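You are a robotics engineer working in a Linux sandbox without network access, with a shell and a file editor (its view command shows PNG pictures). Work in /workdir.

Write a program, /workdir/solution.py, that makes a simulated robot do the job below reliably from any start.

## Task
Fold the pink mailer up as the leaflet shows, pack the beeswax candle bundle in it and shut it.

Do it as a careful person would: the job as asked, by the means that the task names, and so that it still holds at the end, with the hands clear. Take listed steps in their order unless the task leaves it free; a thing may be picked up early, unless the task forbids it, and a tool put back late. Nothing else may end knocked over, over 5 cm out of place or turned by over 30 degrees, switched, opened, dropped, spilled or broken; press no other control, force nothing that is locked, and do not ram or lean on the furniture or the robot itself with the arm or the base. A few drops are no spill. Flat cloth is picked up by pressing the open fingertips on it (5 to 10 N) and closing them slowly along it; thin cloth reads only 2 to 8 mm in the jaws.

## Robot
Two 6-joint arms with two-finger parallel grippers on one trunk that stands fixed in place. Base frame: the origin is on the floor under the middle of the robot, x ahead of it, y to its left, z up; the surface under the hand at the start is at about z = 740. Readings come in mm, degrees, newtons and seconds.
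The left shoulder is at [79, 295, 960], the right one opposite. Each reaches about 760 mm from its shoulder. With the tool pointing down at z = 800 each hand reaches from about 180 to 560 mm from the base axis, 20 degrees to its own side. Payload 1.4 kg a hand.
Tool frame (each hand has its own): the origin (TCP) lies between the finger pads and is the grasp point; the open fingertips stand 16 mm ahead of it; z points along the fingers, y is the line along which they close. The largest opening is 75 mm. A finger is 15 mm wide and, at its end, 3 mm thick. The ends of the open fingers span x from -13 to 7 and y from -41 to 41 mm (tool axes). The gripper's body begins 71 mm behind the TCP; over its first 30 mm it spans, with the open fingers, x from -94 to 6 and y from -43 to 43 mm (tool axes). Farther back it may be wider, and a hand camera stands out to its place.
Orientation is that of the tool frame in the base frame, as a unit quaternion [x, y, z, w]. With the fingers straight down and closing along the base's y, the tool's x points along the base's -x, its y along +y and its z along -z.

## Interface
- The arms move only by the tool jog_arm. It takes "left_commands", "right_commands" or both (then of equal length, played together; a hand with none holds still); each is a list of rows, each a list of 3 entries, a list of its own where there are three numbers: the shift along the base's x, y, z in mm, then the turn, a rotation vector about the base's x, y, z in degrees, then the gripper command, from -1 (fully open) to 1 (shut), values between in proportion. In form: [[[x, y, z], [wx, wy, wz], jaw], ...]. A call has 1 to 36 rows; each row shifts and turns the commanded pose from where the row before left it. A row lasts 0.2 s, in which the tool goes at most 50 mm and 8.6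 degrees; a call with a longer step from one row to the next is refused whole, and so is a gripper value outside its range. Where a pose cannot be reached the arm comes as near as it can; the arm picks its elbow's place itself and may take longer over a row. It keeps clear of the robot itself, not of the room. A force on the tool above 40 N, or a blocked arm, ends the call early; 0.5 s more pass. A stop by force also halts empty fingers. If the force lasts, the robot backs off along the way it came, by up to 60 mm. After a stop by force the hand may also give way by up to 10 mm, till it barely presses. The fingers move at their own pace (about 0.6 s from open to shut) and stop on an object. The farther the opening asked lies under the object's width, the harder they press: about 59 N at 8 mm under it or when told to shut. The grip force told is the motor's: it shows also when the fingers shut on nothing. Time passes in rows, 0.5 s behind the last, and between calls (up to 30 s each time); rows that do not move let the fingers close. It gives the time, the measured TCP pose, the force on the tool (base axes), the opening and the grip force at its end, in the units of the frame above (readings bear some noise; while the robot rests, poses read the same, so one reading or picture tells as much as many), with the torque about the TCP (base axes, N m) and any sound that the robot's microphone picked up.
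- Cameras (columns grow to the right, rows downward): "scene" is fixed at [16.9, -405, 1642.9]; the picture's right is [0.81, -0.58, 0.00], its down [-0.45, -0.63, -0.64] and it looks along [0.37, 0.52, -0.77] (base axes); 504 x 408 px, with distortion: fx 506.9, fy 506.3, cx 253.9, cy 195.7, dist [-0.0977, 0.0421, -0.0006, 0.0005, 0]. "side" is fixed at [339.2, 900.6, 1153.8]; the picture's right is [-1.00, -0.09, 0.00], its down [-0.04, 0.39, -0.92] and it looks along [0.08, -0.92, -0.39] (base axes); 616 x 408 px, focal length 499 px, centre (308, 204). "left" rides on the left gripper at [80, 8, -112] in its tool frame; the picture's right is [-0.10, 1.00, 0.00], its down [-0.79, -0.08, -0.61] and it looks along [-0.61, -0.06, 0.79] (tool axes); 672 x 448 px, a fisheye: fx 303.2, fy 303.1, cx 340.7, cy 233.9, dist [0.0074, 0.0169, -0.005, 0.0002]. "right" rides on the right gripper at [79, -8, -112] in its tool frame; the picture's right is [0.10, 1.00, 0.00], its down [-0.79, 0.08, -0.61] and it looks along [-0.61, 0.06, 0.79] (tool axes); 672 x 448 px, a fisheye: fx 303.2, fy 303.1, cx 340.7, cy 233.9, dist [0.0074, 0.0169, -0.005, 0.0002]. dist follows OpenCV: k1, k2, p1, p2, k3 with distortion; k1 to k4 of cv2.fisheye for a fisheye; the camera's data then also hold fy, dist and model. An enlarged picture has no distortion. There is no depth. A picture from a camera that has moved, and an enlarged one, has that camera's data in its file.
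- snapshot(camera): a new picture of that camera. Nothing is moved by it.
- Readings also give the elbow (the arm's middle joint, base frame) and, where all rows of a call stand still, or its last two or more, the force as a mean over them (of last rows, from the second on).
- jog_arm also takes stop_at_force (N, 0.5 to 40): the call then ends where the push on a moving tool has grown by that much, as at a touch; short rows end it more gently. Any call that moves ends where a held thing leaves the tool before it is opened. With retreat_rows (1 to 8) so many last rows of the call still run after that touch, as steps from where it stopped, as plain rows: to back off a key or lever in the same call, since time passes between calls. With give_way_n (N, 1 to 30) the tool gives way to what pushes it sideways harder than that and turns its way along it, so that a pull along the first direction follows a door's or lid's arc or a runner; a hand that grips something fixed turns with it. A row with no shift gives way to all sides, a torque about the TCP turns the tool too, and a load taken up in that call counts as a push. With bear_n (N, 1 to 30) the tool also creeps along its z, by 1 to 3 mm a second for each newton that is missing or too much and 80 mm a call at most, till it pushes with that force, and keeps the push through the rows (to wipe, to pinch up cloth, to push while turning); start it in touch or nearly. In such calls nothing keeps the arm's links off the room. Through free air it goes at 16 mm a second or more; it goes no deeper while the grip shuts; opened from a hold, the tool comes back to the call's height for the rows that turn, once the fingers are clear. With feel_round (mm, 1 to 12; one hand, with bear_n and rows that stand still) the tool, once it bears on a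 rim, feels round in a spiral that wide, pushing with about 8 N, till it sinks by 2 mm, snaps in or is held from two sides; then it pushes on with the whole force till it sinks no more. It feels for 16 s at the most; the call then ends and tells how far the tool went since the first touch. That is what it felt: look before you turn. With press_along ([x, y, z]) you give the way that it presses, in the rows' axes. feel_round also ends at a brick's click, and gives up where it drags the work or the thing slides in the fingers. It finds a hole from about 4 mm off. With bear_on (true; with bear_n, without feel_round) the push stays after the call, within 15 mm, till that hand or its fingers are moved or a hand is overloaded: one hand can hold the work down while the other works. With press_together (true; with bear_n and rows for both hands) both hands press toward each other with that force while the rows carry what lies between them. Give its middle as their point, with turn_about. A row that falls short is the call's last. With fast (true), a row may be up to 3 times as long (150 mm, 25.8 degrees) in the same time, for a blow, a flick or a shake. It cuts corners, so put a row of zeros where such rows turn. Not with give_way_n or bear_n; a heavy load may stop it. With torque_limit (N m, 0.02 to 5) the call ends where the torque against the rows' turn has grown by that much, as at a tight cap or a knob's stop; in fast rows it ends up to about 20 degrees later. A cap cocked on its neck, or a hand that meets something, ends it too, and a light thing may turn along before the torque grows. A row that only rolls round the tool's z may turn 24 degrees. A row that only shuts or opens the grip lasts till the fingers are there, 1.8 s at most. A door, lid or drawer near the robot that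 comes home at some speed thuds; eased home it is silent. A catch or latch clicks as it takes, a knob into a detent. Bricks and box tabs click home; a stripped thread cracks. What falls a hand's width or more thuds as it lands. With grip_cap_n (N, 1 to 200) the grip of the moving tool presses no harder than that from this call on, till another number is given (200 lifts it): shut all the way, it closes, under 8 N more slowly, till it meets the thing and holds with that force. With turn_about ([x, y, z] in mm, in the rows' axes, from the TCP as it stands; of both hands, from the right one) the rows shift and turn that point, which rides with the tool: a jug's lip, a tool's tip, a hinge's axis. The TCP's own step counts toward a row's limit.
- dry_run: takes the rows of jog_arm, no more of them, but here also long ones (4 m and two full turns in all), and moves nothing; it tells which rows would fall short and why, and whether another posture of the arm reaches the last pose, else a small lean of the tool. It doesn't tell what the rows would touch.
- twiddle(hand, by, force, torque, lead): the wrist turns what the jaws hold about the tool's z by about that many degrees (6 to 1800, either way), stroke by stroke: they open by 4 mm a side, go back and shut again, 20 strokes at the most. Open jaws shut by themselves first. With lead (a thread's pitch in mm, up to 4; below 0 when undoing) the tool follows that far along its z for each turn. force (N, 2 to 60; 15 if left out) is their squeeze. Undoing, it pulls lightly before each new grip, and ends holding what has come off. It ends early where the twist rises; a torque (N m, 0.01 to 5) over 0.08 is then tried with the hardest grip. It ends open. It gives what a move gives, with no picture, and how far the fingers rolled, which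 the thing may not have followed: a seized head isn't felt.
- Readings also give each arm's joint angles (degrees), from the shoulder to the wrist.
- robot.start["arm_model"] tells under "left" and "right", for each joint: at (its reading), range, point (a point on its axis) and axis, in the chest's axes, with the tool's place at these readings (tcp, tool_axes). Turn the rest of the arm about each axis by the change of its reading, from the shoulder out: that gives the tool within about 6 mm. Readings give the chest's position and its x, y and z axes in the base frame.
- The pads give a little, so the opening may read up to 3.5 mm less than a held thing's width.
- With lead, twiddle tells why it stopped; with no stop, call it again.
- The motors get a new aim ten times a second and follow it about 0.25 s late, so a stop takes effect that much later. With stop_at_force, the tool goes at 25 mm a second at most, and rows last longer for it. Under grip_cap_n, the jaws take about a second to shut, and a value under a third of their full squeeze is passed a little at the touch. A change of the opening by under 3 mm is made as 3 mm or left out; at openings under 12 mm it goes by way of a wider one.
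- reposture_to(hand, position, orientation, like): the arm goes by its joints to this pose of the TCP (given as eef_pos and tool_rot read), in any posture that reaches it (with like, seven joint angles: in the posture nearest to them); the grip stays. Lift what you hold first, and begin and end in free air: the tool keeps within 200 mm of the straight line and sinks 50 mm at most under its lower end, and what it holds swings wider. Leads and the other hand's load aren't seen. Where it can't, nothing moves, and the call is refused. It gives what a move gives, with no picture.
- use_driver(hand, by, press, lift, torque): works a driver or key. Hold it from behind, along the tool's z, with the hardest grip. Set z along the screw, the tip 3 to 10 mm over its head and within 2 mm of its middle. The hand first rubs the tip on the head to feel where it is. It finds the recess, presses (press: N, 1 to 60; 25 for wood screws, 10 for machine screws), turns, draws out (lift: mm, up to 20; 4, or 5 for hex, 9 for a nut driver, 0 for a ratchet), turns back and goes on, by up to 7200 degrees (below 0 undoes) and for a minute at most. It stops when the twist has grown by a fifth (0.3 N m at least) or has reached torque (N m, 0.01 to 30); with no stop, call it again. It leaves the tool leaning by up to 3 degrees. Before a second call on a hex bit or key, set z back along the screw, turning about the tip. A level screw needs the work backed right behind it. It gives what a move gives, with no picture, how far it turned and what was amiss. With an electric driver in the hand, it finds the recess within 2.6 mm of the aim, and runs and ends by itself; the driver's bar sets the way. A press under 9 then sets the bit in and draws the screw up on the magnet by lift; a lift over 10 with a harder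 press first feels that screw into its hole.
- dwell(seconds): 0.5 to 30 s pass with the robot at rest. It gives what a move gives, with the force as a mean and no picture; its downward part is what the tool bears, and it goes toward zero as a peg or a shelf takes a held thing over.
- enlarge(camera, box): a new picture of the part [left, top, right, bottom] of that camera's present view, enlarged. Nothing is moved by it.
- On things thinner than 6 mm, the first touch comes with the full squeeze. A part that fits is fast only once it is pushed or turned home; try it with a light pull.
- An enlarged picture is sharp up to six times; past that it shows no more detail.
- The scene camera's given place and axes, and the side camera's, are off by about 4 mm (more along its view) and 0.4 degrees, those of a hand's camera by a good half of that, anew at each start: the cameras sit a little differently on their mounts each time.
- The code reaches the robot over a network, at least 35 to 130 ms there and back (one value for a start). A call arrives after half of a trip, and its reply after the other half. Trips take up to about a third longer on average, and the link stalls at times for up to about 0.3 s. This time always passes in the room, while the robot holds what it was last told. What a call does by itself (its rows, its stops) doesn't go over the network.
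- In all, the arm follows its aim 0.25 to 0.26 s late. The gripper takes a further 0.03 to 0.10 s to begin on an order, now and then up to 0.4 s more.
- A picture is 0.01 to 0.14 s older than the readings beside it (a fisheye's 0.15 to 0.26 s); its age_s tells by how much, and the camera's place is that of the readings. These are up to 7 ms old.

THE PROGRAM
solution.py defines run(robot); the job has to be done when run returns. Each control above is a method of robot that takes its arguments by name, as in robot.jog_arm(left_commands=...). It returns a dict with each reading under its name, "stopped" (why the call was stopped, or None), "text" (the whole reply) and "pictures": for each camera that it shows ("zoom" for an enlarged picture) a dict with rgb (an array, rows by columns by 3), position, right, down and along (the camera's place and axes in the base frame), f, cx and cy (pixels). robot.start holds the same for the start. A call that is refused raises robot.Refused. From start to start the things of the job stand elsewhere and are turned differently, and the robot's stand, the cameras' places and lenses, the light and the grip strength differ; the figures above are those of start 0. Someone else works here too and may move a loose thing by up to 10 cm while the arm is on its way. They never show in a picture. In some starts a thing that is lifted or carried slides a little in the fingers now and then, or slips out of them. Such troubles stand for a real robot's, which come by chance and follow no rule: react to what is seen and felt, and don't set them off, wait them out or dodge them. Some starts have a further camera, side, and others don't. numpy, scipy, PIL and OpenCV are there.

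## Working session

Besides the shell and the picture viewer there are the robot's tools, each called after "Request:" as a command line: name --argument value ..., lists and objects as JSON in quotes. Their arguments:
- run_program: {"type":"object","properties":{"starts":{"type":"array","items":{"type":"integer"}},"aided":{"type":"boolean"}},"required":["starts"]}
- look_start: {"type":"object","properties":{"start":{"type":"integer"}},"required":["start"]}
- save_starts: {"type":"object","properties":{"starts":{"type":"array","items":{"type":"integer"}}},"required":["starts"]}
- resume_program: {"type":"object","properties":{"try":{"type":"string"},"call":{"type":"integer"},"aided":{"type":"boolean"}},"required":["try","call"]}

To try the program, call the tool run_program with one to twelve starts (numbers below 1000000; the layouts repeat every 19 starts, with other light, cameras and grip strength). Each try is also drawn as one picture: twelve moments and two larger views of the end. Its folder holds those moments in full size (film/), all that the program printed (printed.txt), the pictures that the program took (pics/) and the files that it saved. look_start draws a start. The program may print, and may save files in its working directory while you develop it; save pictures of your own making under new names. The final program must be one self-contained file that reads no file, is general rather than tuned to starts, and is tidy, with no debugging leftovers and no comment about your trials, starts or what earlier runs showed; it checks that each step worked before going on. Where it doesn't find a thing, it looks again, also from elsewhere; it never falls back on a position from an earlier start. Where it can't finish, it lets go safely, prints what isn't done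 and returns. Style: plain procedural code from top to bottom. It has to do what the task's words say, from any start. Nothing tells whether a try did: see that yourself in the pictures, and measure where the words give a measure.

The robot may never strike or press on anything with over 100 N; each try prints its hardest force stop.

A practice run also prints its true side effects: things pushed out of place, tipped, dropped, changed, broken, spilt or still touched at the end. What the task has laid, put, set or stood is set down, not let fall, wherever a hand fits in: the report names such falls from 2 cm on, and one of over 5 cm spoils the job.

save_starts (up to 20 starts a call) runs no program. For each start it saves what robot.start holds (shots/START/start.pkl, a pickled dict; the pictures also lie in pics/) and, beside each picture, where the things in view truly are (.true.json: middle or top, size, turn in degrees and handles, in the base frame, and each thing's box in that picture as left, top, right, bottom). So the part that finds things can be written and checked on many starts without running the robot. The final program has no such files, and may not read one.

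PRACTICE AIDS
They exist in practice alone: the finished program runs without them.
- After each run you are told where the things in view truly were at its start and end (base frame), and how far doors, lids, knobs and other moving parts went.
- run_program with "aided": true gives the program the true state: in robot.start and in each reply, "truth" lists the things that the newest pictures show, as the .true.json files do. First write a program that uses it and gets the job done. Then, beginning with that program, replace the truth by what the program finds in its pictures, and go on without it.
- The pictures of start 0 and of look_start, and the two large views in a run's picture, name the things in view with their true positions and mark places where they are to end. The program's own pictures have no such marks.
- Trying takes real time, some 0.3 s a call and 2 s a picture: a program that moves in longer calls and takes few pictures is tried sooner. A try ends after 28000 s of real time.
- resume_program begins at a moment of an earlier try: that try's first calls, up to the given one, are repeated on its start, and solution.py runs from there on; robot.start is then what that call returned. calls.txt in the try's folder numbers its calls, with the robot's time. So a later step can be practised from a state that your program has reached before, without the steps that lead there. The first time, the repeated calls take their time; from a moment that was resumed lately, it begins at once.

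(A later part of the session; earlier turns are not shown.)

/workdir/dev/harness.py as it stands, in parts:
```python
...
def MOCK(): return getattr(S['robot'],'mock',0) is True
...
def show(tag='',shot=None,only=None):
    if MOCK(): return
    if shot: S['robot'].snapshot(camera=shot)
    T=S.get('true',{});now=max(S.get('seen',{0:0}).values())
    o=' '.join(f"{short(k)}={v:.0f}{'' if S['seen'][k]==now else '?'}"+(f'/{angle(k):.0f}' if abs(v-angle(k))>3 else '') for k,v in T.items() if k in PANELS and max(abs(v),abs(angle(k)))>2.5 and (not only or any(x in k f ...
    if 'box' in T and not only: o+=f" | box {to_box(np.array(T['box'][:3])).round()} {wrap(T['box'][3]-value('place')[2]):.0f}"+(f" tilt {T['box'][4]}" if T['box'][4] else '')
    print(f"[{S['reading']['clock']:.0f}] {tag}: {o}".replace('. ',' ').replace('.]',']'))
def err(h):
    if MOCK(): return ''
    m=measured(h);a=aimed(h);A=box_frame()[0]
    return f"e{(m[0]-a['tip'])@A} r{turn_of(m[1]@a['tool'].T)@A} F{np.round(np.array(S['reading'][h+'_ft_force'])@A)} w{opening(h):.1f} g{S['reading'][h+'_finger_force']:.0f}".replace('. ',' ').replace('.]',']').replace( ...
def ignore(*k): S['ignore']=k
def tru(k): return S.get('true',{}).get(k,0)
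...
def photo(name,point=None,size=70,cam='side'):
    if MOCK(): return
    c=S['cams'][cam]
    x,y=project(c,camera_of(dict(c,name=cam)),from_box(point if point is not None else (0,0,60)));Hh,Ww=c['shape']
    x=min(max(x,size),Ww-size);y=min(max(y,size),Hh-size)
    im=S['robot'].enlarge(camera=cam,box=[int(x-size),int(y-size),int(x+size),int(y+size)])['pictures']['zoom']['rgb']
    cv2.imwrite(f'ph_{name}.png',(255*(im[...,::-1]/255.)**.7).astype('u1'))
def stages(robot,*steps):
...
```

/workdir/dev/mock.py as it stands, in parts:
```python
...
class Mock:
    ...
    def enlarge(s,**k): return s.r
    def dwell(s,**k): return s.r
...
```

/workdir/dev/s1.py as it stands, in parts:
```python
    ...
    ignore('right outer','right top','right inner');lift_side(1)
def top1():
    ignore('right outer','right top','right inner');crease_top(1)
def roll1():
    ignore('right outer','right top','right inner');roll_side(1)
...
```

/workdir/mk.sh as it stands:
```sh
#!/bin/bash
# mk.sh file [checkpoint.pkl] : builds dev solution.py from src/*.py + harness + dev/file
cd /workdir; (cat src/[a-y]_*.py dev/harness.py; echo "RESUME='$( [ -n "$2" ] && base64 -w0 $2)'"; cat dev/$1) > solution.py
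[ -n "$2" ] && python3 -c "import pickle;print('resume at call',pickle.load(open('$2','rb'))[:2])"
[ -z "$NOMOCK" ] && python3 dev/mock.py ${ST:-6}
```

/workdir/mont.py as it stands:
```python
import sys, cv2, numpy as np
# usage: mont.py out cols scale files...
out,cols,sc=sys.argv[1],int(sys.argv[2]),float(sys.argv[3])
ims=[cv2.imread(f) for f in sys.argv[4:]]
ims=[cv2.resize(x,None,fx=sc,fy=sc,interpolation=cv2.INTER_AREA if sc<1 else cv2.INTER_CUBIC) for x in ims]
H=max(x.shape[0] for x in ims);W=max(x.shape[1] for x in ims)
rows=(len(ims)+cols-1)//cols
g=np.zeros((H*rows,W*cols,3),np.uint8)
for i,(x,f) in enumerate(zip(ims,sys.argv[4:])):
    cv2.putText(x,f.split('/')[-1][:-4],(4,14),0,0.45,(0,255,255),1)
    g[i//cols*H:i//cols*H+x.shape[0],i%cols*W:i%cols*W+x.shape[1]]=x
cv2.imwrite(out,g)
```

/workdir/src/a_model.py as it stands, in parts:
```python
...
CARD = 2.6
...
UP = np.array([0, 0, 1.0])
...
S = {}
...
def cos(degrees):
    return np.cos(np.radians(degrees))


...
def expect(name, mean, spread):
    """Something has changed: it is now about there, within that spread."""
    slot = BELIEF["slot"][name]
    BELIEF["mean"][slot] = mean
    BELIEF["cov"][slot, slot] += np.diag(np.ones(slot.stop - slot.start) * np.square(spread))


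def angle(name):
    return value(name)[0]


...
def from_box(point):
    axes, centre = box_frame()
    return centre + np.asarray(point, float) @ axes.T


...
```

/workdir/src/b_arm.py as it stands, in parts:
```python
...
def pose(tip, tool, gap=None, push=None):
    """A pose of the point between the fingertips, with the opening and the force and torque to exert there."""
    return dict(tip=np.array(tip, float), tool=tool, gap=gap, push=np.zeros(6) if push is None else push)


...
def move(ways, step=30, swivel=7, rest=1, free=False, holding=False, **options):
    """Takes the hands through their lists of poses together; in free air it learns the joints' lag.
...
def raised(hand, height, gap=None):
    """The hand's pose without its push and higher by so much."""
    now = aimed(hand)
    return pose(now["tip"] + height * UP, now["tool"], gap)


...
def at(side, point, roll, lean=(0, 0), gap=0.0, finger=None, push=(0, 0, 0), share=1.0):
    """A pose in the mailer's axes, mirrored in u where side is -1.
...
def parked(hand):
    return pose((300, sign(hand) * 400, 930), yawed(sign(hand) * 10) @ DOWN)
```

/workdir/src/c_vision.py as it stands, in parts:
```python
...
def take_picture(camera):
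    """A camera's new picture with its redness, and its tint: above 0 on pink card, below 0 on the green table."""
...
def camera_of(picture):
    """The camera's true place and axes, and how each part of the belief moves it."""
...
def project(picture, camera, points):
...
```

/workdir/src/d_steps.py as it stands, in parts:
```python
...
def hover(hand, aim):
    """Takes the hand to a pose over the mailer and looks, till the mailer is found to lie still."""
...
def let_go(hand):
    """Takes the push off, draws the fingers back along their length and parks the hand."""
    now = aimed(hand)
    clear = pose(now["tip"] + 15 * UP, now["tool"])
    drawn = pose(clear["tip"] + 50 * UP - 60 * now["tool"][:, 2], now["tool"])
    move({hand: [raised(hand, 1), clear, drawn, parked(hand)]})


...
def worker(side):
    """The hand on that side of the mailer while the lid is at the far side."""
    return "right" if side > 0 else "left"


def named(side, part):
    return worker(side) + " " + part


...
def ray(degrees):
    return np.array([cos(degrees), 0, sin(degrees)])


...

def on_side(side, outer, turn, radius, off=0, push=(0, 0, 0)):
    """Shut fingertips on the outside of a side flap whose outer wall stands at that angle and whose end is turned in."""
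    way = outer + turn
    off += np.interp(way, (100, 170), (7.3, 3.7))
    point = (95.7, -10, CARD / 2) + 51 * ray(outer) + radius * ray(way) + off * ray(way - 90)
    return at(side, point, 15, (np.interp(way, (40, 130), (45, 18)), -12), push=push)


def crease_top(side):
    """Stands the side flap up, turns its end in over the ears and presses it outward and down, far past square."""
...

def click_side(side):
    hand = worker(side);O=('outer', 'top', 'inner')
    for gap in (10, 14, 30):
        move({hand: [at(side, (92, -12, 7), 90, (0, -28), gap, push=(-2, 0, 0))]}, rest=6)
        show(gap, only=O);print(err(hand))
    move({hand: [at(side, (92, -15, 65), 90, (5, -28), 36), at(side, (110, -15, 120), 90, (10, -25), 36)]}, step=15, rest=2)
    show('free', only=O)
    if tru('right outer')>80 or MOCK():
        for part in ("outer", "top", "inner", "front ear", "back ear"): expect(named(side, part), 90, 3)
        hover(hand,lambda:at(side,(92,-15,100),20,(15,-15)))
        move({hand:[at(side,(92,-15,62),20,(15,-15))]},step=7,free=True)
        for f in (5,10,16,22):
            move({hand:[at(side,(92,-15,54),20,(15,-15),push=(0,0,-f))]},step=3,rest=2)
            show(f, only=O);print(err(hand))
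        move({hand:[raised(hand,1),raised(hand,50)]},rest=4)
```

```bash
cd /workdir && python3 - <<'E'
s=open('src/d_steps.py').read()
old=s[s.index("def on_side"):s.index("def click_side")]
new='''def on_side(side, outer, turn, radius, lean, spare, push=(0, 0), off=0):
    """The inner fingertip on a side flap that is turned in at its top; the outer pad is behind that crease."""
    reach = radius * ray(outer + turn) + (4.3 + off) * ray(outer + turn - 90)
    point = (95.7, -12, CARD / 2) + 51 * ray(outer) + reach
    gap = max(1.5 + reach @ ray(180 - lean) + spare, 0)
    return at(side, point, 90, (lean, np.interp(lean, (24, 45), (-29, -16))), gap, (-1, 0), (push[0], 0, push[1]))


def over_side(side, turn):
    """The inner fingertip on the inner wall, rolled over by that angle; the outer one backs the outer wall."""
    point = (96, -12, 56) + 7 * ray(92 + turn / 2) + np.interp(turn, (110, 160), (37, 51)) * ray(90 + turn)
    lean = (np.interp(turn, (100, 165), (20, 3)), -29)
    return at(side, point, 90, lean, (97 - point[0]) / cos(lean[0]), (-1, 0), (-4, 0, -5))


def roll_side(side):
    """Stands the outer wall up, rolls the inner wall over the ears and squeezes the two till the tabs sink."""
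    hand, start = worker(side), angle(named(side, "outer"))
    O=('front','back','outer', 'top', 'inner')
    turn = angle(named(side, "top")) + angle(named(side, "inner"))
    hover(hand, lambda: pose(on_side(side, start, turn, 45, 40, 0, off=25)["tip"] + 40 * UP, on_side(side, start, turn, 45, 40, 0)["tool"], 0))
    move({hand: [on_side(side, start, turn, 45, 40, 0, off=18)]}, step=15, free=True)
    way = [on_side(side, a, turn, 42, 40 - (a - start) / 3, 0) for a in np.linspace(start, 90, 7)]
    way += [on_side(side, 90, a, 40, 22, 20, -3 * ray(a)[::2]) for a in np.linspace(turn + 10, 85, 8)]
    move({hand: way}, step=6)
    show('over', only=O);print(err(hand))
    for stage in ((70, 100, 34, 32, 8, (0.5, -4.5)), (50, 112, 31, 42, 5, (-1, -5)), (35, 124, 30, 45, 3, (-2, -5)), (22, 138, 30, 45, 2, (-2, -5))):
        move({hand: [on_side(side, *stage)]}, step=4)
        show(stage[:2], only=O);print(err(hand))
    S["robot"].dwell(seconds=4)
    for stage in ((35, 120, 31, 45, 0, (-1, -2)), (50, 110, 33, 42, 0, (-1, 0)), (70, 100, 36, 32, 0, (-2, 0)), (90, 95, 37, 20, 0, (-4, 0))):
        move({hand: [on_side(side, *stage)]}, step=4)
        show(stage[:2], only=O);print(err(hand))
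    move({hand: [over_side(side, turn) for turn in range(110, 161, 10)]}, step=5, rest=0)
    move({hand: [at(side, (83, -12, 6), 90, (0, -29), 28, push=(-4, 0, -6))]}, rest=2)
    show('deep', only=O);print(err(hand))
    move({hand: [at(side, (92, -12, 7), 90, (0, -29), 4, push=(-2, 0, 0))]}, step=3, rest=4)
    show('squeezed', only=O);print(err(hand))


'''
s=s.replace(old,new)
open('src/d_steps.py','w').write(s)
s=open('dev/s1.py').read()
s=s.replace("def top1():\n    ignore('right outer','right top','right inner');crease_top(1)\n","").replace("top1,","")
open('dev/s1.py','w').write(s)
E
./mk.sh s1.py runs/070_start6/ck_lift1.pkl
```

```text
resume at call (229, 'lift1')
mock ok 506
roll1: r right wing 7 tip[108 -10 46]@[126 53 143]; r right front ear 0 tip[ 85 -12  6]@[93 -6 24]; hands 31 [378 47 742][364 -79 746]
click1: hands 41 [378 47 742][364 -88 747]; r right front ear 2 tip[ 92 -12  7]@[97 -5 31]
```

Request:
resume_program --try "070_start6" --call 229 --aided true

```text
start 6: the program ran to its end; ended at 512 s after 28 calls; force stops 0; side effects: mailer is still touched; picture: runs/078_start6/film.png
truly, at the start (base frame, mm): pink mailer middle [323.0, 268.0, 741.0], turned -90.0 degrees; beeswax candle bundle middle [485.0, -208.0, 757.0], turned -54.0 degrees; pink mailer inside top [327.0, 268.0, 743.0], turned -90.0 degrees; pink mailer front wall middle [244.0, 267.0, 741.0], turned to 0.0 degrees (shut 90.0, open 0.0); pink mailer left front ear middle [244.0, 383.0, 741.0], turned to -0.0 degrees (shut 90.0, open 0.0); pink mailer left outer wall middle [322.0, 389.0, 741.0], turned to -0.0 degrees (shut 90.0, open 0.0); pink mailer back wall middle [403.0, 268.0, 741.0], turned to -0.0 degrees (shut 90.0, open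 0.0); pink mailer right front ear middle [246.0, 151.0, 741.0], turned to -0.0 degrees (shut 90.0, open 0.0); pink mailer left wall top middle [322.0, 418.0, 741.0], turned to 0.0 degrees (shut 90.0, open 0.0); pink mailer right outer wall middle [324.0, 146.0, 741.0], turned to -0.0 degrees (shut 90.0, open 0.0); pink mailer left back ear middle [400.0, 384.0, 741.0], turned to 0.0 degrees (shut 90.0, open 0.0); pink mailer left inner wall middle [322.0, 446.0, 741.0], turned to 0.0 degrees (shut 90.0, open 0.0); pink mailer right wall top middle [324.0, 117.0, 741.0], turned to 0.0 degrees (shut 90.0, open 0.0); pink mailer right back ear middle [402.0, 152.0, 741.0], turned to 0.0 degrees (shut 90.0, open 0.0); pink mailer right inner wall middle [324.0, 89.0, 741.0], turned to 0.0 degrees (shut 90.0, open 0.0); pink mailer lid middle [481.0, 269.0, 741.0], turned to -0.0 degrees (shut 90.0, open 0.0)
truly, at the end (base frame, mm): pink mailer middle [377.0, 1.0, 741.0], turned -90.0 degrees; beeswax candle bundle middle [398.0, -467.0, 757.0], turned 63.0 degrees; pink mailer inside top [381.0, 1.0, 743.0], turned -90.0 degrees; pink mailer back wall middle [435.0, 2.0, 767.0], turned to 82.3 degrees (shut 90.0, open 0.0); pink mailer left outer wall middle [377.0, 123.0, 742.0], turned to 0.6 degrees (shut 90.0, open 0.0); pink mailer right wall top middle [378.0, -91.0, 794.0], turned to 69.6 degrees (shut 90.0, open 0.0); pink mailer front wall middle [322.0, 1.0, 767.0], turned to 87.5 degrees (shut 90.0, open 0.0); pink mailer right lid wing middle [438.0, -100.0, 846.0], turned to 24.4 degrees (shut 90.0, open 0.0); pink mailer left back ear middle [434.0, 118.0, 765.0], turned to -0.7 degrees (shut 90.0, open 0.0); pink mailer left front ear middle [316.0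, 116.0, 765.0], turned to -12.7 degrees (shut 90.0, open 0.0); pink mailer right inner wall middle [378.0, -87.0, 770.0], turned to 108.5 degrees (shut 90.0, open 0.0); pink mailer left wall top middle [376.0, 152.0, 742.0], turned to 0.2 degrees (shut 90.0, open 0.0); pink mailer right front ear middle [346.0, -92.0, 767.0], turned to 89.5 degrees (shut 90.0, open 0.0); pink mailer right outer wall middle [378.0, -95.0, 767.0], turned to 89.7 degrees (shut 90.0, open 0.0); pink mailer right back ear middle [412.0, -91.0, 769.0], turned to 89.5 degrees (shut 90.0, open 0.0); pink mailer lid middle [444.0, 2.0, 844.0], turned to 0.8 degrees (shut 90.0, open 0.0)
truly, parts that move: pink mailer front wall turns from 90 (shut) to 0 (open) degrees: 0 at the start, 0 to 87.9 on the way, 87.5 at the end; pink mailer left front ear turns from 90 (shut) to 0 (open) degrees: -0 at the start, -12.8 to -0 on the way, -12.7 at the end; pink mailer left outer wall turns from 90 (shut) to 0 (open) degrees: -0 at the start, -0 to 0.6 on the way, 0.6 at the end; pink mailer back wall turns from 90 (shut) to 0 (open) degrees: -0 at the start, -0 to 83.6 on the way, 82.3 at the end; pink mailer right front ear turns from 90 (shut) to 0 (open) degrees: -0 at the start, -0 to 96.3 on the way, 89.5 at the end; pink mailer left wall top turns from 90 (shut) to 0 (open) degrees: 0 at the start, 0 to 0.2 on the way, 0.2 at the end; pink mailer right outer wall turns from 90 (shut) to 0 (open) degrees: -0 at the start, -0 to 90.7 on the way, 89.7 at the end; pink mailer left back ear turns from 90 (shut) to 0 (open) degrees: 0 at the start, -0.8 to 0 on the way, -0.7 at the end
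[464] over: fr=88 lfe=-13 ba=82 rfe=90 ro=90/34 rt=66/8 rbe=90/86 ri=24/1
e[-1.4 -2.2 -0.5] r[-0.4 0.5 0.6] F[1 0 5] w61.7 g1
[466] (70, 100): fr=88 lfe=-13 ba=81 rfe=89 ro=77/34 rt=83/8 rbe=87 ri=20/1
e[ 1  1.3 -2 ] r[ 0.4 -0.5 -0.2] F[-1 -0 4] w43.0 g2
[468] (50, 112): fr=88 lfe=-13 ba=82 rfe=89 ro=60/34 rt=90/8 rbe=83/86 ri=18/1
e[-2.7 1.4 1.2] r[ 0.4 0.5 -0.2] F[-2 -5 6] w37.2 g2
[470] (35, 124): fr=88 lfe=-13 ba=83 rfe=89 ro=52/34 rt=93/8 rbe=81/86 ri=17/1
e[-7.3 2  6.9] r[0.8 2.4 1.1] F[-1 -3 7] w34.6 g2
[471] (22, 138): fr=88 lfe=-13 ba=83 rfe=89 ro=51/34 rt=95/8 rbe=81/86 ri=16/1
e[-12  2.1 16.7] r[0.8 4.8 1.6] F[-1 -3 12] w32.2 g4
[477] (35, 120): fr=88 lfe=-13 ba=84/80 rfe=89 ro=45/34 rt=98/8 rbe=80/86 ri=16/1
e[-4  1.4 4.6] r[0.1 1.2 0.5] F[ 1 0 -1] w31.7 g1
[479] (50, 110): fr=88 lfe=-13 ba=80 rfe=89 ro=63/34 rt=82/8 rbe=83/86 ri=13/1
e[-5.2 1.8 6.1] r[0.6 1.6 0.9] F[ 1 3 -1] w34.8 g0
[481] (70, 100): fr=88 lfe=-13 ba=79 rfe=89 ro=82/34 rt=72/8 rbe=88 ri=11/1
e[-8.2 0.5 6 ] r[0.6 2.3 1.3] F[-0 4 -2] w37.7 g0
[483] (90, 95): fr=88 lfe=-13 ba=80 rfe=96/89 ro=91/34 rt=73/8 rbe=97/86 ri=18/1
e[-0.4 1.8 6.8] r[0.8 0.6 0.5] F[ 7 -3 1] w38.2 g2
[487] deep: fr=88 lfe=-13 ba=81 rfe=89 ro=89/34 rt=73/8 rbe=91/86 ri=86/1
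e[-3.4 1.1 0.1] r[0.2 1.1 0.2] F[ 8 -3 8] w28.1 g3
[489] squeezed: fr=88 lfe=-13 ba=82 rfe=90 ro=90/34 rt=68/8 rbe=90/86 ri=112/1
e[-2.7 2.9 0.6] r[ 0.7 0.7 -0.4] F[-2 3 -3] w8.4 g42
[489] end: fr=88 lfe=-13 ba=82 rfe=90 ro=90/34 rt=68/8 rbe=90/86 ri=112/1 rw=24 tu=4? | box [2 2 1] -1
== roll1 call 245
[491] 10: ro=90/34 rt=71/8 ri=108/1
e[-3.5 2.5 0.7] r[0.7 1.1 0.1] F[ 3 -1 -2] w9.8 g2
[493] 14: ro=90/34 rt=70/8 ri=109/1
e[-4.7 2.1 0.7] r[0.3 1.5 0.3] F[ 2 -2 -1] w13.9 g0
[495] 30: ro=90/34 rt=70/8 ri=109/1
e[-7  1.4 0.8] r[0 2 0.6] F[ 1 -1 -1] w30.0 g0
[498] free: ro=90/34 rt=70/8 ri=109/1
[505] 5: ro=90 rt=70 ri=109
e[ 3.5 -4.8 0.2] r[-1 -0.5 -0.2] F[ 3 -2 11] w0.0 g46
[506] 10: ro=90 rt=69 ri=109
e[ 3.6 -4.8 -0.5] r[-1 -0.3 -0.2] F[ 3 -3 17] w0.0 g46
[508] 16: ro=90 rt=69 ri=110
e[ 4.8 -6 -2.2] r[-1.3 -0.2 -0.2] F[ 2 -3 23] w0.0 g46
[509] 22: ro=90 rt=69 ri=109
e[ 7.4 -10.6 -7.2] r[-2.3 -0.7 -0.3] F[ 3 -2 27] w0.0 g46
[512] end: fr=88 lfe=-13 ba=82 rfe=90 ro=90 rt=70 rbe=90 ri=108 rw=24 tu=4? | box [2 2 1] -1
== click1 call 257
```

```bash
cd /workdir && tail -12 runs/078_start6/calls.txt | cut -c1-220; grep -il "click\|sound" runs/*/calls.txt runs/*/printed.txt | head; ls runs/078_start6 runs/078_start6/film runs/078_start6/pics; grep -n "def take_picture" -A22 src/c_vision.py; cat runs/076_start6/printed.txt | cut -c1-150 | tail -22
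```

```text
246 491.2 s jog_arm
247 493.2 s jog_arm
248 495.2 s jog_arm
249 497.8 s jog_arm
250 501.3 s jog_arm
251 501.4 s snapshot
252 503.5 s jog_arm
253 505.1 s jog_arm
254 506.5 s jog_arm
255 508.0 s jog_arm
256 509.4 s jog_arm
257 512.2 s jog_arm
runs/074_start6/printed.txt
runs/075_start6/printed.txt
runs/078_start6/printed.txt
runs/078_start6:
calls.txt
ck_click1.pkl
ck_roll1.pkl
film
film.png
pics
printed.txt
see_049.pkl
see_050.pkl
solution.py

runs/078_start6/film:
00_452s.png
01_452s.png
02_477s.png
03_477s.png
04_477s.png
05_477s.png
06_503s.png
07_503s.png
08_503s.png
09_503s.png
10_512s.png
11_512s.png

runs/078_start6/pics:
278_right.json
278_right.png
280_right.json
280_right.png
301_right.json
301_right.png
3:def take_picture(camera):
4-    """A camera's new picture with its redness, and its tint: above 0 on pink card, below 0 on the green table."""
5-    picture = dict(S["robot"].snapshot(camera=camera)["pictures"][camera], name=camera)
6-    colours = cv2.GaussianBlur(picture["rgb"].astype("f4"), (0, 0), 0.7)
7-    red, green = colours[..., 0], colours[..., 1]
8-    picture.update(red=red.copy(), tint=(red - green) / (red + green + 20))
9-    if camera in ARM:
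10-        picture["q"] = read_joints(S["reading"], camera)
11-    return picture
12-
13-
14-def screws(axes, points):
15-    """The motion of space (shift over turn) for a degree about each of these axes through its point."""
16-    return np.radians(np.c_[np.cross(points, axes), axes]).T
17-
18-
19-def camera_of(picture):
20-    """The camera's true place and axes, and how each part of the belief moves it."""
21-    name, slot = picture["name"], BELIEF["slot"]
22-    place = np.array(picture["position"])
23-    axes = Rotation.from_matrix(np.array([picture["right"], picture["down"], picture["along"]]).T).as_matrix()
24-    moves = np.zeros((6, len(BELIEF["mean"])))
25-    if name in ARM:
  !! 476.8 ['stopped in row 5 (right hand): the held thing left the tool; the commanded pose is now the measured one']
[479] shut: ro=90/35 rt=67/8 ri=112/2
e[-1.3 -2.9 -2.1] r[-0.8 0.5 0.3] F[ 3 -0 -7] w9.1 g6
[483] 9: ro=90/35 rt=71/8 ri=109/2
e[-0.1 -3 -0.2] r[-0.8 -0  0.1] F[ 2 -1 11] w9.4 g7
[488] shut: ro=90/35 rt=66/8 ri=114/2
e[-1.6 -2.2 -4.1] r[-0.7 0.3 0.1] F[ 2 0 -2] w8.9 g12
[492] 8: ro=90/35 rt=70/8 ri=110/2
e[ 0.1 -3.2 1.9] r[-0.8 -0.1 0.2] F[ 3 -3 20] w9.1 g14
  !! 493.8 ['stopped in row 5 (left hand): the force on the tool passed its limit at 40 N (the readings are from after the stop); the commanded pose i
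TROUBLE a move ended early: stopped in row 5 (left hand): the force on the tool passed its limit at 40 N (the readings are from after the stop); the c
[494] end: fr=87 lfe=-13 ba=82 rfe=90 ro=90/35 rt=70/8 rbe=90/86 ri=110/2 rw=24? tu=4? | box [3 3 1] -1
```

```bash
cd /workdir && cat runs/074_start6/printed.txt | cut -c1-120 | grep -v '^e\[' | tail -14; echo; cat runs/075_start6/printed.txt | cut -c1-120 | grep -v '^e\[' | tail -14
cp dev/s1.py dev/s2.py; cat >> dev/s2.py <<'E'
def zoom(h,name,point,size):
    if MOCK(): return
    c=take_picture(h);x,y=project(c,camera_of(c),from_box(point));Hh,Ww=c['rgb'].shape[:2]
    x=min(max(x,size),Ww-size);y=min(max(y,size),Hh-size)
    im=S['robot'].enlarge(camera=h,box=[int(x-size),int(y-size),int(x+size),int(y+size)])['pictures']['zoom']['rgb']
    cv2.imwrite(f'ph_{name}.png',(255*(im[...,::-1]/255.)**.6).astype('u1'))
def peek():
    move({'right':[parked('right')]});let_go('left');show('alone')
    move({'left':[at(1,(62,0,75),0,(-25,-10),75)]},rest=3)
    zoom('left','a',(90,-28,4),50);zoom('left','b',(90,0,25),110)
    move({'left':[at(1,(62,0,130),0,(-25,-10),75),parked('left')]})
    move({'right':[at(1,(100,0,80),90,(5,-20),75)]},rest=3)
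    zoom('right','c',(92,-54,50),50)
    photo('d',(90,0,20),50)
    print(S['reading']['text'][-900:])
def run(robot): stages(robot,first,cal_left,bundle,handle,carrying,cal_other,tuck,front,front2,lid,to_b,ears1,lift1,roll1,click1,peek)
E
./mk.sh s2.py runs/078_start6/ck_click1.pkl
```

```text
[474] 9: ro=90/35 rt=69/8 ri=111/2
[476] 12: ro=90/35 rt=69/8 ri=109/2
[478] 15: ro=90/35 rt=68/8 ri=105/2
[481] 19: ro=90/35 rt=66/8 ri=103/2
[481] end: fr=87 lfe=-13 ba=82 rfe=90 ro=90/35 rt=66/8 rbe=90/86 ri=103/2 rw=24 tu=4? | box [2 2 1] -1
== click1 call 249

[474] up: ro=90/35 rt=67/8 ri=109/2
[476] shut: ro=90/35 rt=68/8 ri=112/2
[480] 5: ro=90/35 rt=69/8 ri=111/2
[483] up: ro=90/35 rt=65/8 ri=110/2
[486] shut: ro=90/35 rt=67/8 ri=113/2
[489] 9: ro=90/35 rt=67/8 ri=113/2
[491] open: ro=90/35 rt=67/8 ri=108/2
[495] free: ro=52/35 rt=42/8 ri=67/2
[495] end: fr=87 lfe=-13 ba=81 rfe=89 ro=52/35 rt=42/8 rbe=89? ri=67/2 rw=24 tu=4? | box [3 2 1] 0
== click1 call 247
resume at call (257, 'click1')
mock ok 533
```

Request:
resume_program --try "078_start6" --call 257 --aided true

```text
start 6: the program ran to its end; ended at 535 s after 12 calls; force stops 0; side effects: none; picture: runs/079_start6/film.png
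truly, at the start (base frame, mm): pink mailer middle [323.0, 268.0, 741.0], turned -90.0 degrees; beeswax candle bundle middle [485.0, -208.0, 757.0], turned -54.0 degrees; pink mailer inside top [327.0, 268.0, 743.0], turned -90.0 degrees; pink mailer front wall middle [244.0, 267.0, 741.0], turned to 0.0 degrees (shut 90.0, open 0.0); pink mailer left front ear middle [244.0, 383.0, 741.0], turned to -0.0 degrees (shut 90.0, open 0.0); pink mailer left outer wall middle [322.0, 389.0, 741.0], turned to -0.0 degrees (shut 90.0, open 0.0); pink mailer back wall middle [403.0, 268.0, 741.0], turned to -0.0 degrees (shut 90.0, open 0.0); pink mailer right front ear middle [246.0, 151.0, 741.0], turned to -0.0 degrees (shut 90.0, open 0.0); pink mailer left wall top middle [322.0, 418.0, 741.0], turned to 0.0 degrees (shut 90.0, open 0.0); pink mailer right outer wall middle [324.0, 146.0, 741.0], turned to -0.0 degrees (shut 90.0, open 0.0); pink mailer left back ear middle [400.0, 384.0, 741.0], turned to 0.0 degrees (shut 90.0, open 0.0); pink mailer left inner wall middle [322.0, 446.0, 741.0], turned to 0.0 degrees (shut 90.0, open 0.0); pink mailer right wall top middle [324.0, 117.0, 741.0], turned to 0.0 degrees (shut 90.0, open 0.0); pink mailer right back ear middle [402.0, 152.0, 741.0], turned to 0.0 degrees (shut 90.0, open 0.0); pink mailer right inner wall middle [324.0, 89.0, 741.0], turned to 0.0 degrees (shut 90.0, open 0.0); pink mailer lid middle [481.0, 269.0, 741.0], turned to -0.0 degrees (shut 90.0, open 0.0)
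truly, at the end (base frame, mm): pink mailer middle [378.0, 1.0, 741.0], turned -90.0 degrees; beeswax candle bundle middle [398.0, -467.0, 757.0], turned 63.0 degrees; pink mailer inside top [382.0, 1.0, 743.0], turned -90.0 degrees; pink mailer right wall top middle [378.0, -92.0, 794.0], turned to 69.7 degrees (shut 90.0, open 0.0); pink mailer right inner wall middle [378.0, -87.0, 770.0], turned to 108.3 degrees (shut 90.0, open 0.0); pink mailer right outer wall middle [378.0, -95.0, 767.0], turned to 89.7 degrees (shut 90.0, open 0.0); pink mailer right lid wing middle [438.0, -100.0, 846.0], turned to 24.4 degrees (shut 90.0, open 0.0); pink mailer right front ear middle [347.0, -92.0, 767.0], turned to 89.5 degrees (shut 90.0, open 0.0); pink mailer right back ear middle [412.0, -91.0, 769.0], turned to 89.5 degrees (shut 90.0, open 0.0); pink mailer lid middle [445.0, 2.0, 844.0], turned to 0.8 degrees (shut 90.0, open 0.0); pink mailer front wall middle [322.0, 1.0, 767.0], turned to 87.5 degrees (shut 90.0, open 0.0); pink mailer back wall middle [435.0, 2.0, 767.0], turned to 82.3 degrees (shut 90.0, open 0.0); pink mailer tuck flap middle [452.0, 1.0, 918.0], turned to 3.4 degrees (shut 90.0, open 0.0); pink mailer left lid wing middle [444.0, 104.0, 845.0], turned to 1.1 degrees (shut 90.0, open 0.0); pink mailer left front ear middle [317.0, 116.0, 765.0], turned to -12.7 degrees (shut 90.0, open 0.0); pink mailer left back ear middle [434.0, 117.0, 765.0], turned to -0.7 degrees (shut 90.0, open 0.0)
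truly, parts that move: pink mailer front wall turns from 90 (shut) to 0 (open) degrees: 0 at the start, 0 to 87.9 on the way, 87.5 at the end; pink mailer left front ear turns from 90 (shut) to 0 (open) degrees: -0 at the start, -12.8 to -0 on the way, -12.7 at the end; pink mailer left outer wall turns from 90 (shut) to 0 (open) degrees: -0 at the start, -0 to 0.6 on the way, 0.6 at the end; pink mailer back wall turns from 90 (shut) to 0 (open) degrees: -0 at the start, -0 to 83.6 on the way, 82.3 at the end; pink mailer right front ear turns from 90 (shut) to 0 (open) degrees: -0 at the start, -0 to 96.3 on the way, 89.5 at the end; pink mailer left wall top turns from 90 (shut) to 0 (open) degrees: 0 at the start, 0 to 0.2 on the way, 0.2 at the end; pink mailer right outer wall turns from 90 (shut) to 0 (open) degrees: -0 at the start, -0 to 90.7 on the way, 89.7 at the end; pink mailer left back ear turns from 90 (shut) to 0 (open) degrees: 0 at the start, -0.8 to 0 on the way, -0.7 at the end
[521] alone: fr=88? lfe=-13 ba=82? rfe=90 ro=90 rt=70 rbe=90 ri=108 rw=24 tu=3 | box [2 3 1] -1
clock: 534.1
left_eef_pos: [305.5, 398.4, 949.3]
left_tool_rot: [-0.108, 0.994, -0.008, 0.01]
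left_ft_force: [-3.4, -2.5, -1.1]
left_mean force: [-3.92, -1.82, -2.21]
left_wrist_torque: [-0.04, -0.09, -0.06]
left_gripper_width: 74.9
left_finger_force: 0.0
left_joint angles: [-21.1, 7.5, 0.0, 103.4, 68.3, 88.8, -8.7]
left_elbow: [111.1, 319.9, 1222.1]
right_eef_pos: [369.8, -104.1, 830.9]
right_tool_rot: [-0.032, 0.987, 0.041, 0.151]
right_ft_force: [-4.5, -3.0, -0.1]
right_mean force: [-3.97, -2.84, 0.33]
right_wrist_torque: [0.0, 0.12, 0.05]
right_gripper_width: 74.9
right_finger_force: 0.1
right_joint angles: [31.2, 21.5, 0.0, 114.0, 27.0, 94.3, 26.9]
right_elbow: [160.1, -239.1, 1206.0]
right joints allow a turn about the tool's z of: [90.0, -150.0]
chest position: [0.0, 0.1, 960.1]
chest axes: [[1.0, 0.0, 0.0], [0.0, 1.0, 0.0], [0.0, 0.0, 1.0]]
[534] end: fr=88 lfe=-13 ba=82 rfe=90 ro=90 rt=70 rbe=90 ri=108 rw=24 tu=3 | box [2 3 1] -1
== peek call 269
```

```bash
cd /workdir && python3 mont.py m.png 2 1 runs/079_start6/ph_[abcd].png && python3 -c "
import cv2;print(cv2.imread('m.png').shape)"
```

```text
(1344, 1344, 3)
```

View /workdir/m.png

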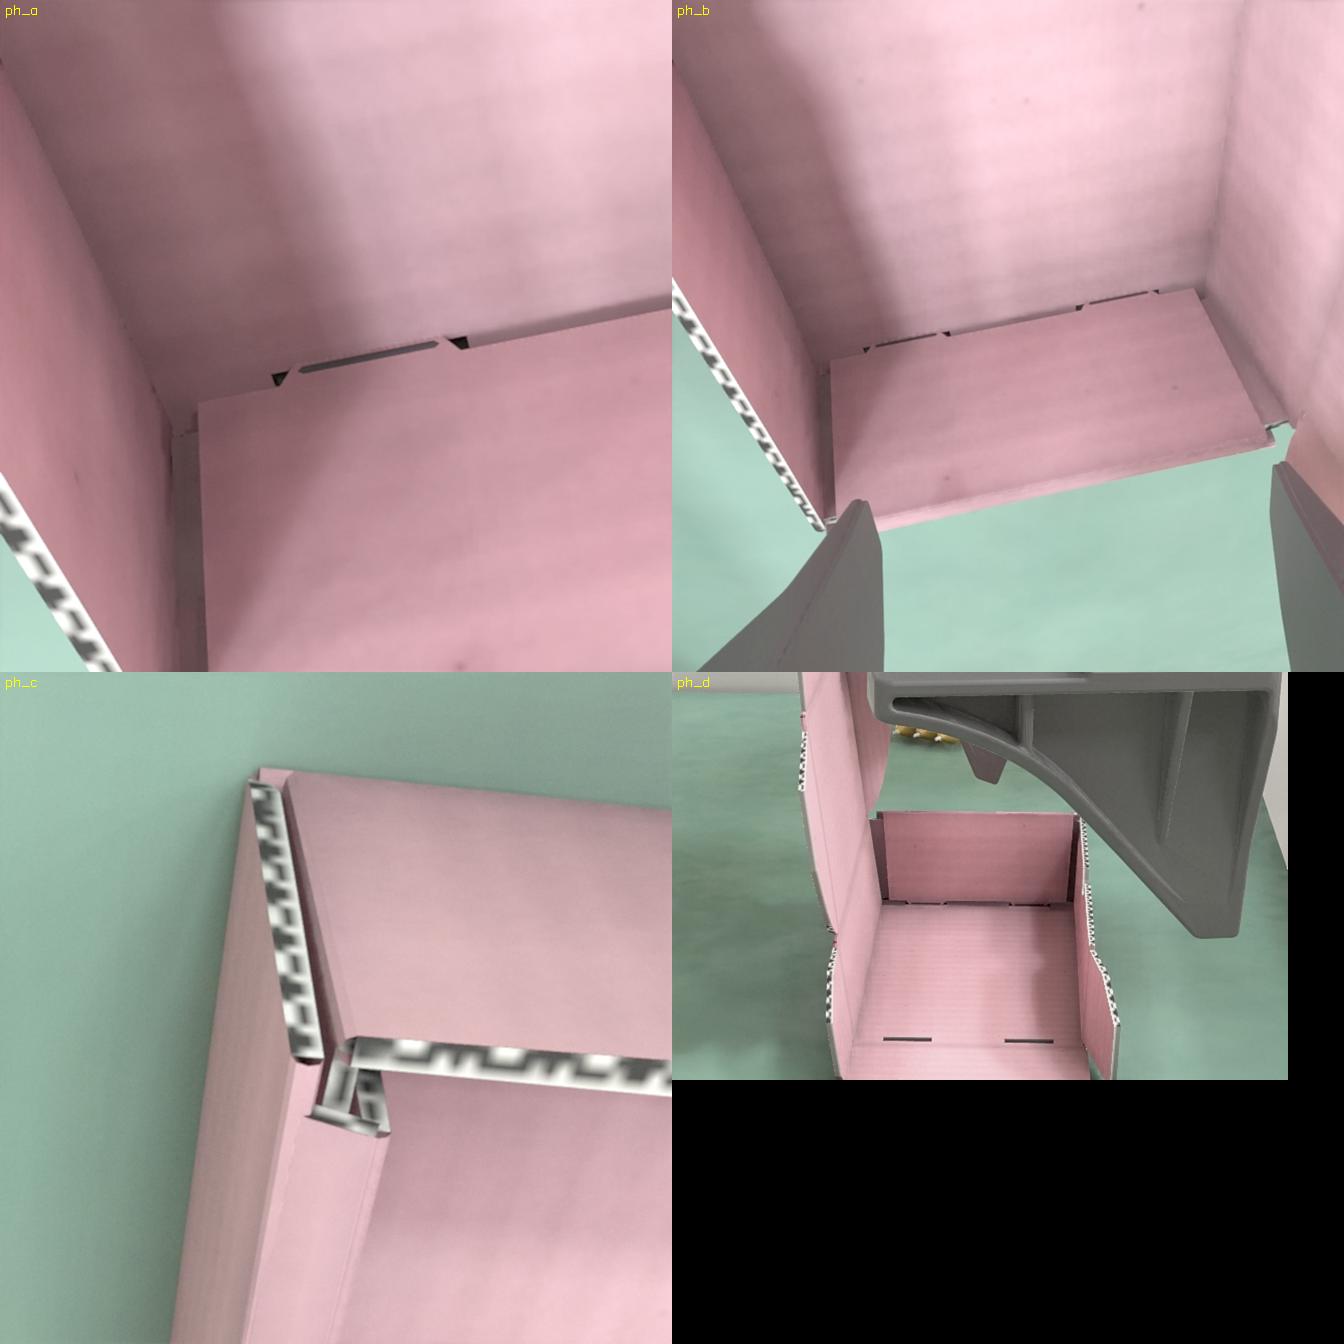

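```bash
cd /workdir
cat >> dev/s2.py <<'E'
def click1():
    side=1;hand = worker(side);O=('outer', 'top', 'inner');ignore('right outer','right top','right inner','right front ear')
    for tilt,gap,fz in ((5,10,0),(10,14,0),(14,17,-4),(14,17,-10)):
        move({hand: [at(side, (88.5, -12, 9), 90, (-tilt, -26), gap, (-1,0), push=(2, 0, fz))]}, swivel=3,rest=4)
        show((tilt,gap,fz), only=O);print(err(hand))
    move({hand: [at(side, (86, -12, 9), 90, (-8, -26), 20, (-1,0))]}, rest=3)
    show('open', only=O);print(err(hand))
    move({hand: [at(side, (92, -15, 65), 90, (0, -28), 36), at(side, (110, -15, 120), 90, (10, -25), 36)]}, step=15, rest=2)
    show('free', only=O)
    if tru('right outer')>80 or MOCK():
        for part in ("outer", "top", "inner", "front ear", "back ear"): expect(named(side, part), 90, 3)
        hover(hand,lambda:at(side,(88,-15,100),20,(10,-15)))
        move({hand:[at(side,(88,-15,62),20,(10,-15))]},step=7,free=True)
        for f in (5,12,20):
            move({hand:[at(side,(88,-15,54),20,(10,-15),push=(0,0,-f))]},step=3,rest=2)
            show(f, only=O);print(err(hand))
        move({hand:[raised(hand,1),raised(hand,50)]},rest=4)
def run(robot): stages(robot,first,cal_left,bundle,handle,carrying,cal_other,tuck,front,front2,lid,to_b,ears1,lift1,roll1,click1)
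E
./mk.sh s2.py runs/078_start6/ck_roll1.pkl
```

```text
resume at call (245, 'roll1')
mock ok 513
click1: hands 1 [378 47 742][363 -94 751]
```

```bash
cd /workdir && python3 - <<'E'
s=open('dev/s2.py').read()
s=s.replace("for tilt,gap,fz in ((5,10,0),(10,14,0),(14,17,-4),(14,17,-10)):","for tilt,gap,fu,fz in ((2,4,5,0),(2,14,5,0),(2,14,5,-5),(2,14,9,-8)):").replace("push=(2, 0, fz))]}, swivel=3","push=(fu, 0, fz))]}, swivel=3").replace("show((tilt,gap,fz)","show((tilt,gap,fu,fz)").replace("(86, -12, 9), 90, (-8, -26), 20","(85, -12, 9), 90, (0, -26), 24")
open('dev/s2.py','w').write(s)
E
./mk.sh s2.py runs/078_start6/ck_roll1.pkl
```

```text
resume at call (245, 'roll1')
mock ok 513
click1: hands 33 [378 47 742][364 -88 749]
```

Request:
resume_program --try "078_start6" --call 245 --aided true

```text
start 6: the program ran to its end; ended at 514 s after 13 calls; force stops 0; side effects: mailer is still touched; picture: runs/080_start6/film.png
truly, at the start (base frame, mm): pink mailer middle [323.0, 268.0, 741.0], turned -90.0 degrees; beeswax candle bundle middle [485.0, -208.0, 757.0], turned -54.0 degrees; pink mailer inside top [327.0, 268.0, 743.0], turned -90.0 degrees; pink mailer front wall middle [244.0, 267.0, 741.0], turned to 0.0 degrees (shut 90.0, open 0.0); pink mailer left front ear middle [244.0, 383.0, 741.0], turned to -0.0 degrees (shut 90.0, open 0.0); pink mailer left outer wall middle [322.0, 389.0, 741.0], turned to -0.0 degrees (shut 90.0, open 0.0); pink mailer back wall middle [403.0, 268.0, 741.0], turned to -0.0 degrees (shut 90.0, open 0.0); pink mailer right front ear middle [246.0, 151.0, 741.0], turned to -0.0 degrees (shut 90.0, open 0.0); pink mailer left wall top middle [322.0, 418.0, 741.0], turned to 0.0 degrees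 (shut 90.0, open 0.0); pink mailer right outer wall middle [324.0, 146.0, 741.0], turned to -0.0 degrees (shut 90.0, open 0.0); pink mailer left back ear middle [400.0, 384.0, 741.0], turned to 0.0 degrees (shut 90.0, open 0.0); pink mailer left inner wall middle [322.0, 446.0, 741.0], turned to 0.0 degrees (shut 90.0, open 0.0); pink mailer right wall top middle [324.0, 117.0, 741.0], turned to 0.0 degrees (shut 90.0, open 0.0); pink mailer right back ear middle [402.0, 152.0, 741.0], turned to 0.0 degrees (shut 90.0, open 0.0); pink mailer right inner wall middle [324.0, 89.0, 741.0], turned to 0.0 degrees (shut 90.0, open 0.0); pink mailer lid middle [481.0, 269.0, 741.0], turned to -0.0 degrees (shut 90.0, open 0.0)
truly, at the end (base frame, mm): pink mailer middle [378.0, 0.0, 741.0], turned -89.0 degrees; beeswax candle bundle middle [398.0, -467.0, 757.0], turned 63.0 degrees; pink mailer inside top [382.0, 0.0, 743.0], turned -89.0 degrees; pink mailer back wall middle [433.0, 1.0, 767.0], turned to 87.7 degrees (shut 90.0, open 0.0); pink mailer left outer wall middle [376.0, 121.0, 742.0], turned to 0.6 degrees (shut 90.0, open 0.0); pink mailer right lid wing middle [430.0, -101.0, 846.0], turned to 24.4 degrees (shut 90.0, open 0.0); pink mailer right wall top middle [380.0, -93.0, 793.0], turned to 86.1 degrees (shut 90.0, open 0.0); pink mailer front wall middle [323.0, -1.0, 767.0], turned to 88.0 degrees (shut 90.0, open 0.0); pink mailer left back ear middle [432.0, 117.0, 766.0], turned to -0.7 degrees (shut 90.0, open 0.0); pink mailer left front ear middle [317.0, 114.0, 765.0], turned to -12.7 degrees (shut 90.0, open 0.0); pink mailer right inner wall middle [380.0, -89.0, 768.0], turned to 93.5 degrees (shut 90.0, open 0.0); pink mailer left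 wall top middle [376.0, 150.0, 742.0], turned to 0.2 degrees (shut 90.0, open 0.0); pink mailer right front ear middle [348.0, -93.0, 766.0], turned to 89.4 degrees (shut 90.0, open 0.0); pink mailer right outer wall middle [380.0, -96.0, 767.0], turned to 89.5 degrees (shut 90.0, open 0.0); pink mailer lid middle [436.0, 1.0, 845.0], turned to 0.7 degrees (shut 90.0, open 0.0); pink mailer right back ear middle [411.0, -92.0, 767.0], turned to 89.4 degrees (shut 90.0, open 0.0)
truly, parts that move: pink mailer front wall turns from 90 (shut) to 0 (open) degrees: 0 at the start, 0 to 88 on the way, 88 at the end; pink mailer left front ear turns from 90 (shut) to 0 (open) degrees: -0 at the start, -12.8 to -0 on the way, -12.7 at the end; pink mailer left outer wall turns from 90 (shut) to 0 (open) degrees: -0 at the start, -0 to 0.6 on the way, 0.6 at the end; pink mailer back wall turns from 90 (shut) to 0 (open) degrees: -0 at the start, -0 to 87.7 on the way, 87.7 at the end; pink mailer right front ear turns from 90 (shut) to 0 (open) degrees: -0 at the start, -0 to 96.3 on the way, 89.4 at the end; pink mailer left wall top turns from 90 (shut) to 0 (open) degrees: 0 at the start, 0 to 0.2 on the way, 0.2 at the end; pink mailer right outer wall turns from 90 (shut) to 0 (open) degrees: -0 at the start, -0 to 90.7 on the way, 89.5 at the end; pink mailer left back ear turns from 90 (shut) to 0 (open) degrees: 0 at the start, -0.8 to 0 on the way, -0.7 at the end
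[491] (2, 4, 5, 0): ro=90/34 rt=68/8 ri=112/1
e[ 4.7 4.3 -2.6] r[ 1 -0.4 -0.6] F[ 1 -4 -0] w8.9 g36
[493] (2, 14, 5, 0): ro=90/34 rt=70/8 ri=110/1
e[ 1.8 5.6 -1.4] r[ 1.3 -0.4 -0.4] F[-8 5 -6] w14.2 g2
[494] (2, 14, 5, -5): ro=90/34 rt=71/8 ri=109/1
e[ 3.1 4.4 -2.1] r[ 1.3 -0.3 -0.4] F[-7 4 -1] w14.2 g2
[496] (2, 14, 9, -8): ro=90/34 rt=73/8 ri=108/1
e[ 4.8 4.5 -2.3] r[ 1.3 -0.6 -0.4] F[-10  5  1] w14.4 g4
[498] open: ro=90/34 rt=75/8 ri=104/1
e[-1.5 1.4 2 ] r[0.3 0.4 0 ] F[-2 3 -2] w24.5 g0
[501] free: ro=90/34 rt=75/8 ri=104/1
  !! 508.0 ['heard: click, click']
[508] 5: ro=90 rt=80/75 ri=99/104
e[ 1.4 -3  0.3] r[-0.7 -0.2 -0.1] F[ 1 -2 10] w0.0 g41
[509] 12: ro=90 rt=85/75 ri=96/104
e[ 2.3 -3.4 -1.5] r[-0.7 -0.3 -0.1] F[ 2 -2 17] w0.0 g40
[511] 20: ro=90 rt=87/75 ri=94/104
e[ 5.2 -9.1 -7.7] r[-1.8 -1 -0.1] F[ 1 -2 25] w0.0 g41
[514] end: fr=88 lfe=-13 ba=88/82 rfe=89 ro=90 rt=86/75 rbe=89 ri=94/104 rw=24 tu=4? | box [4 3 1] 0
== click1 call 258
```

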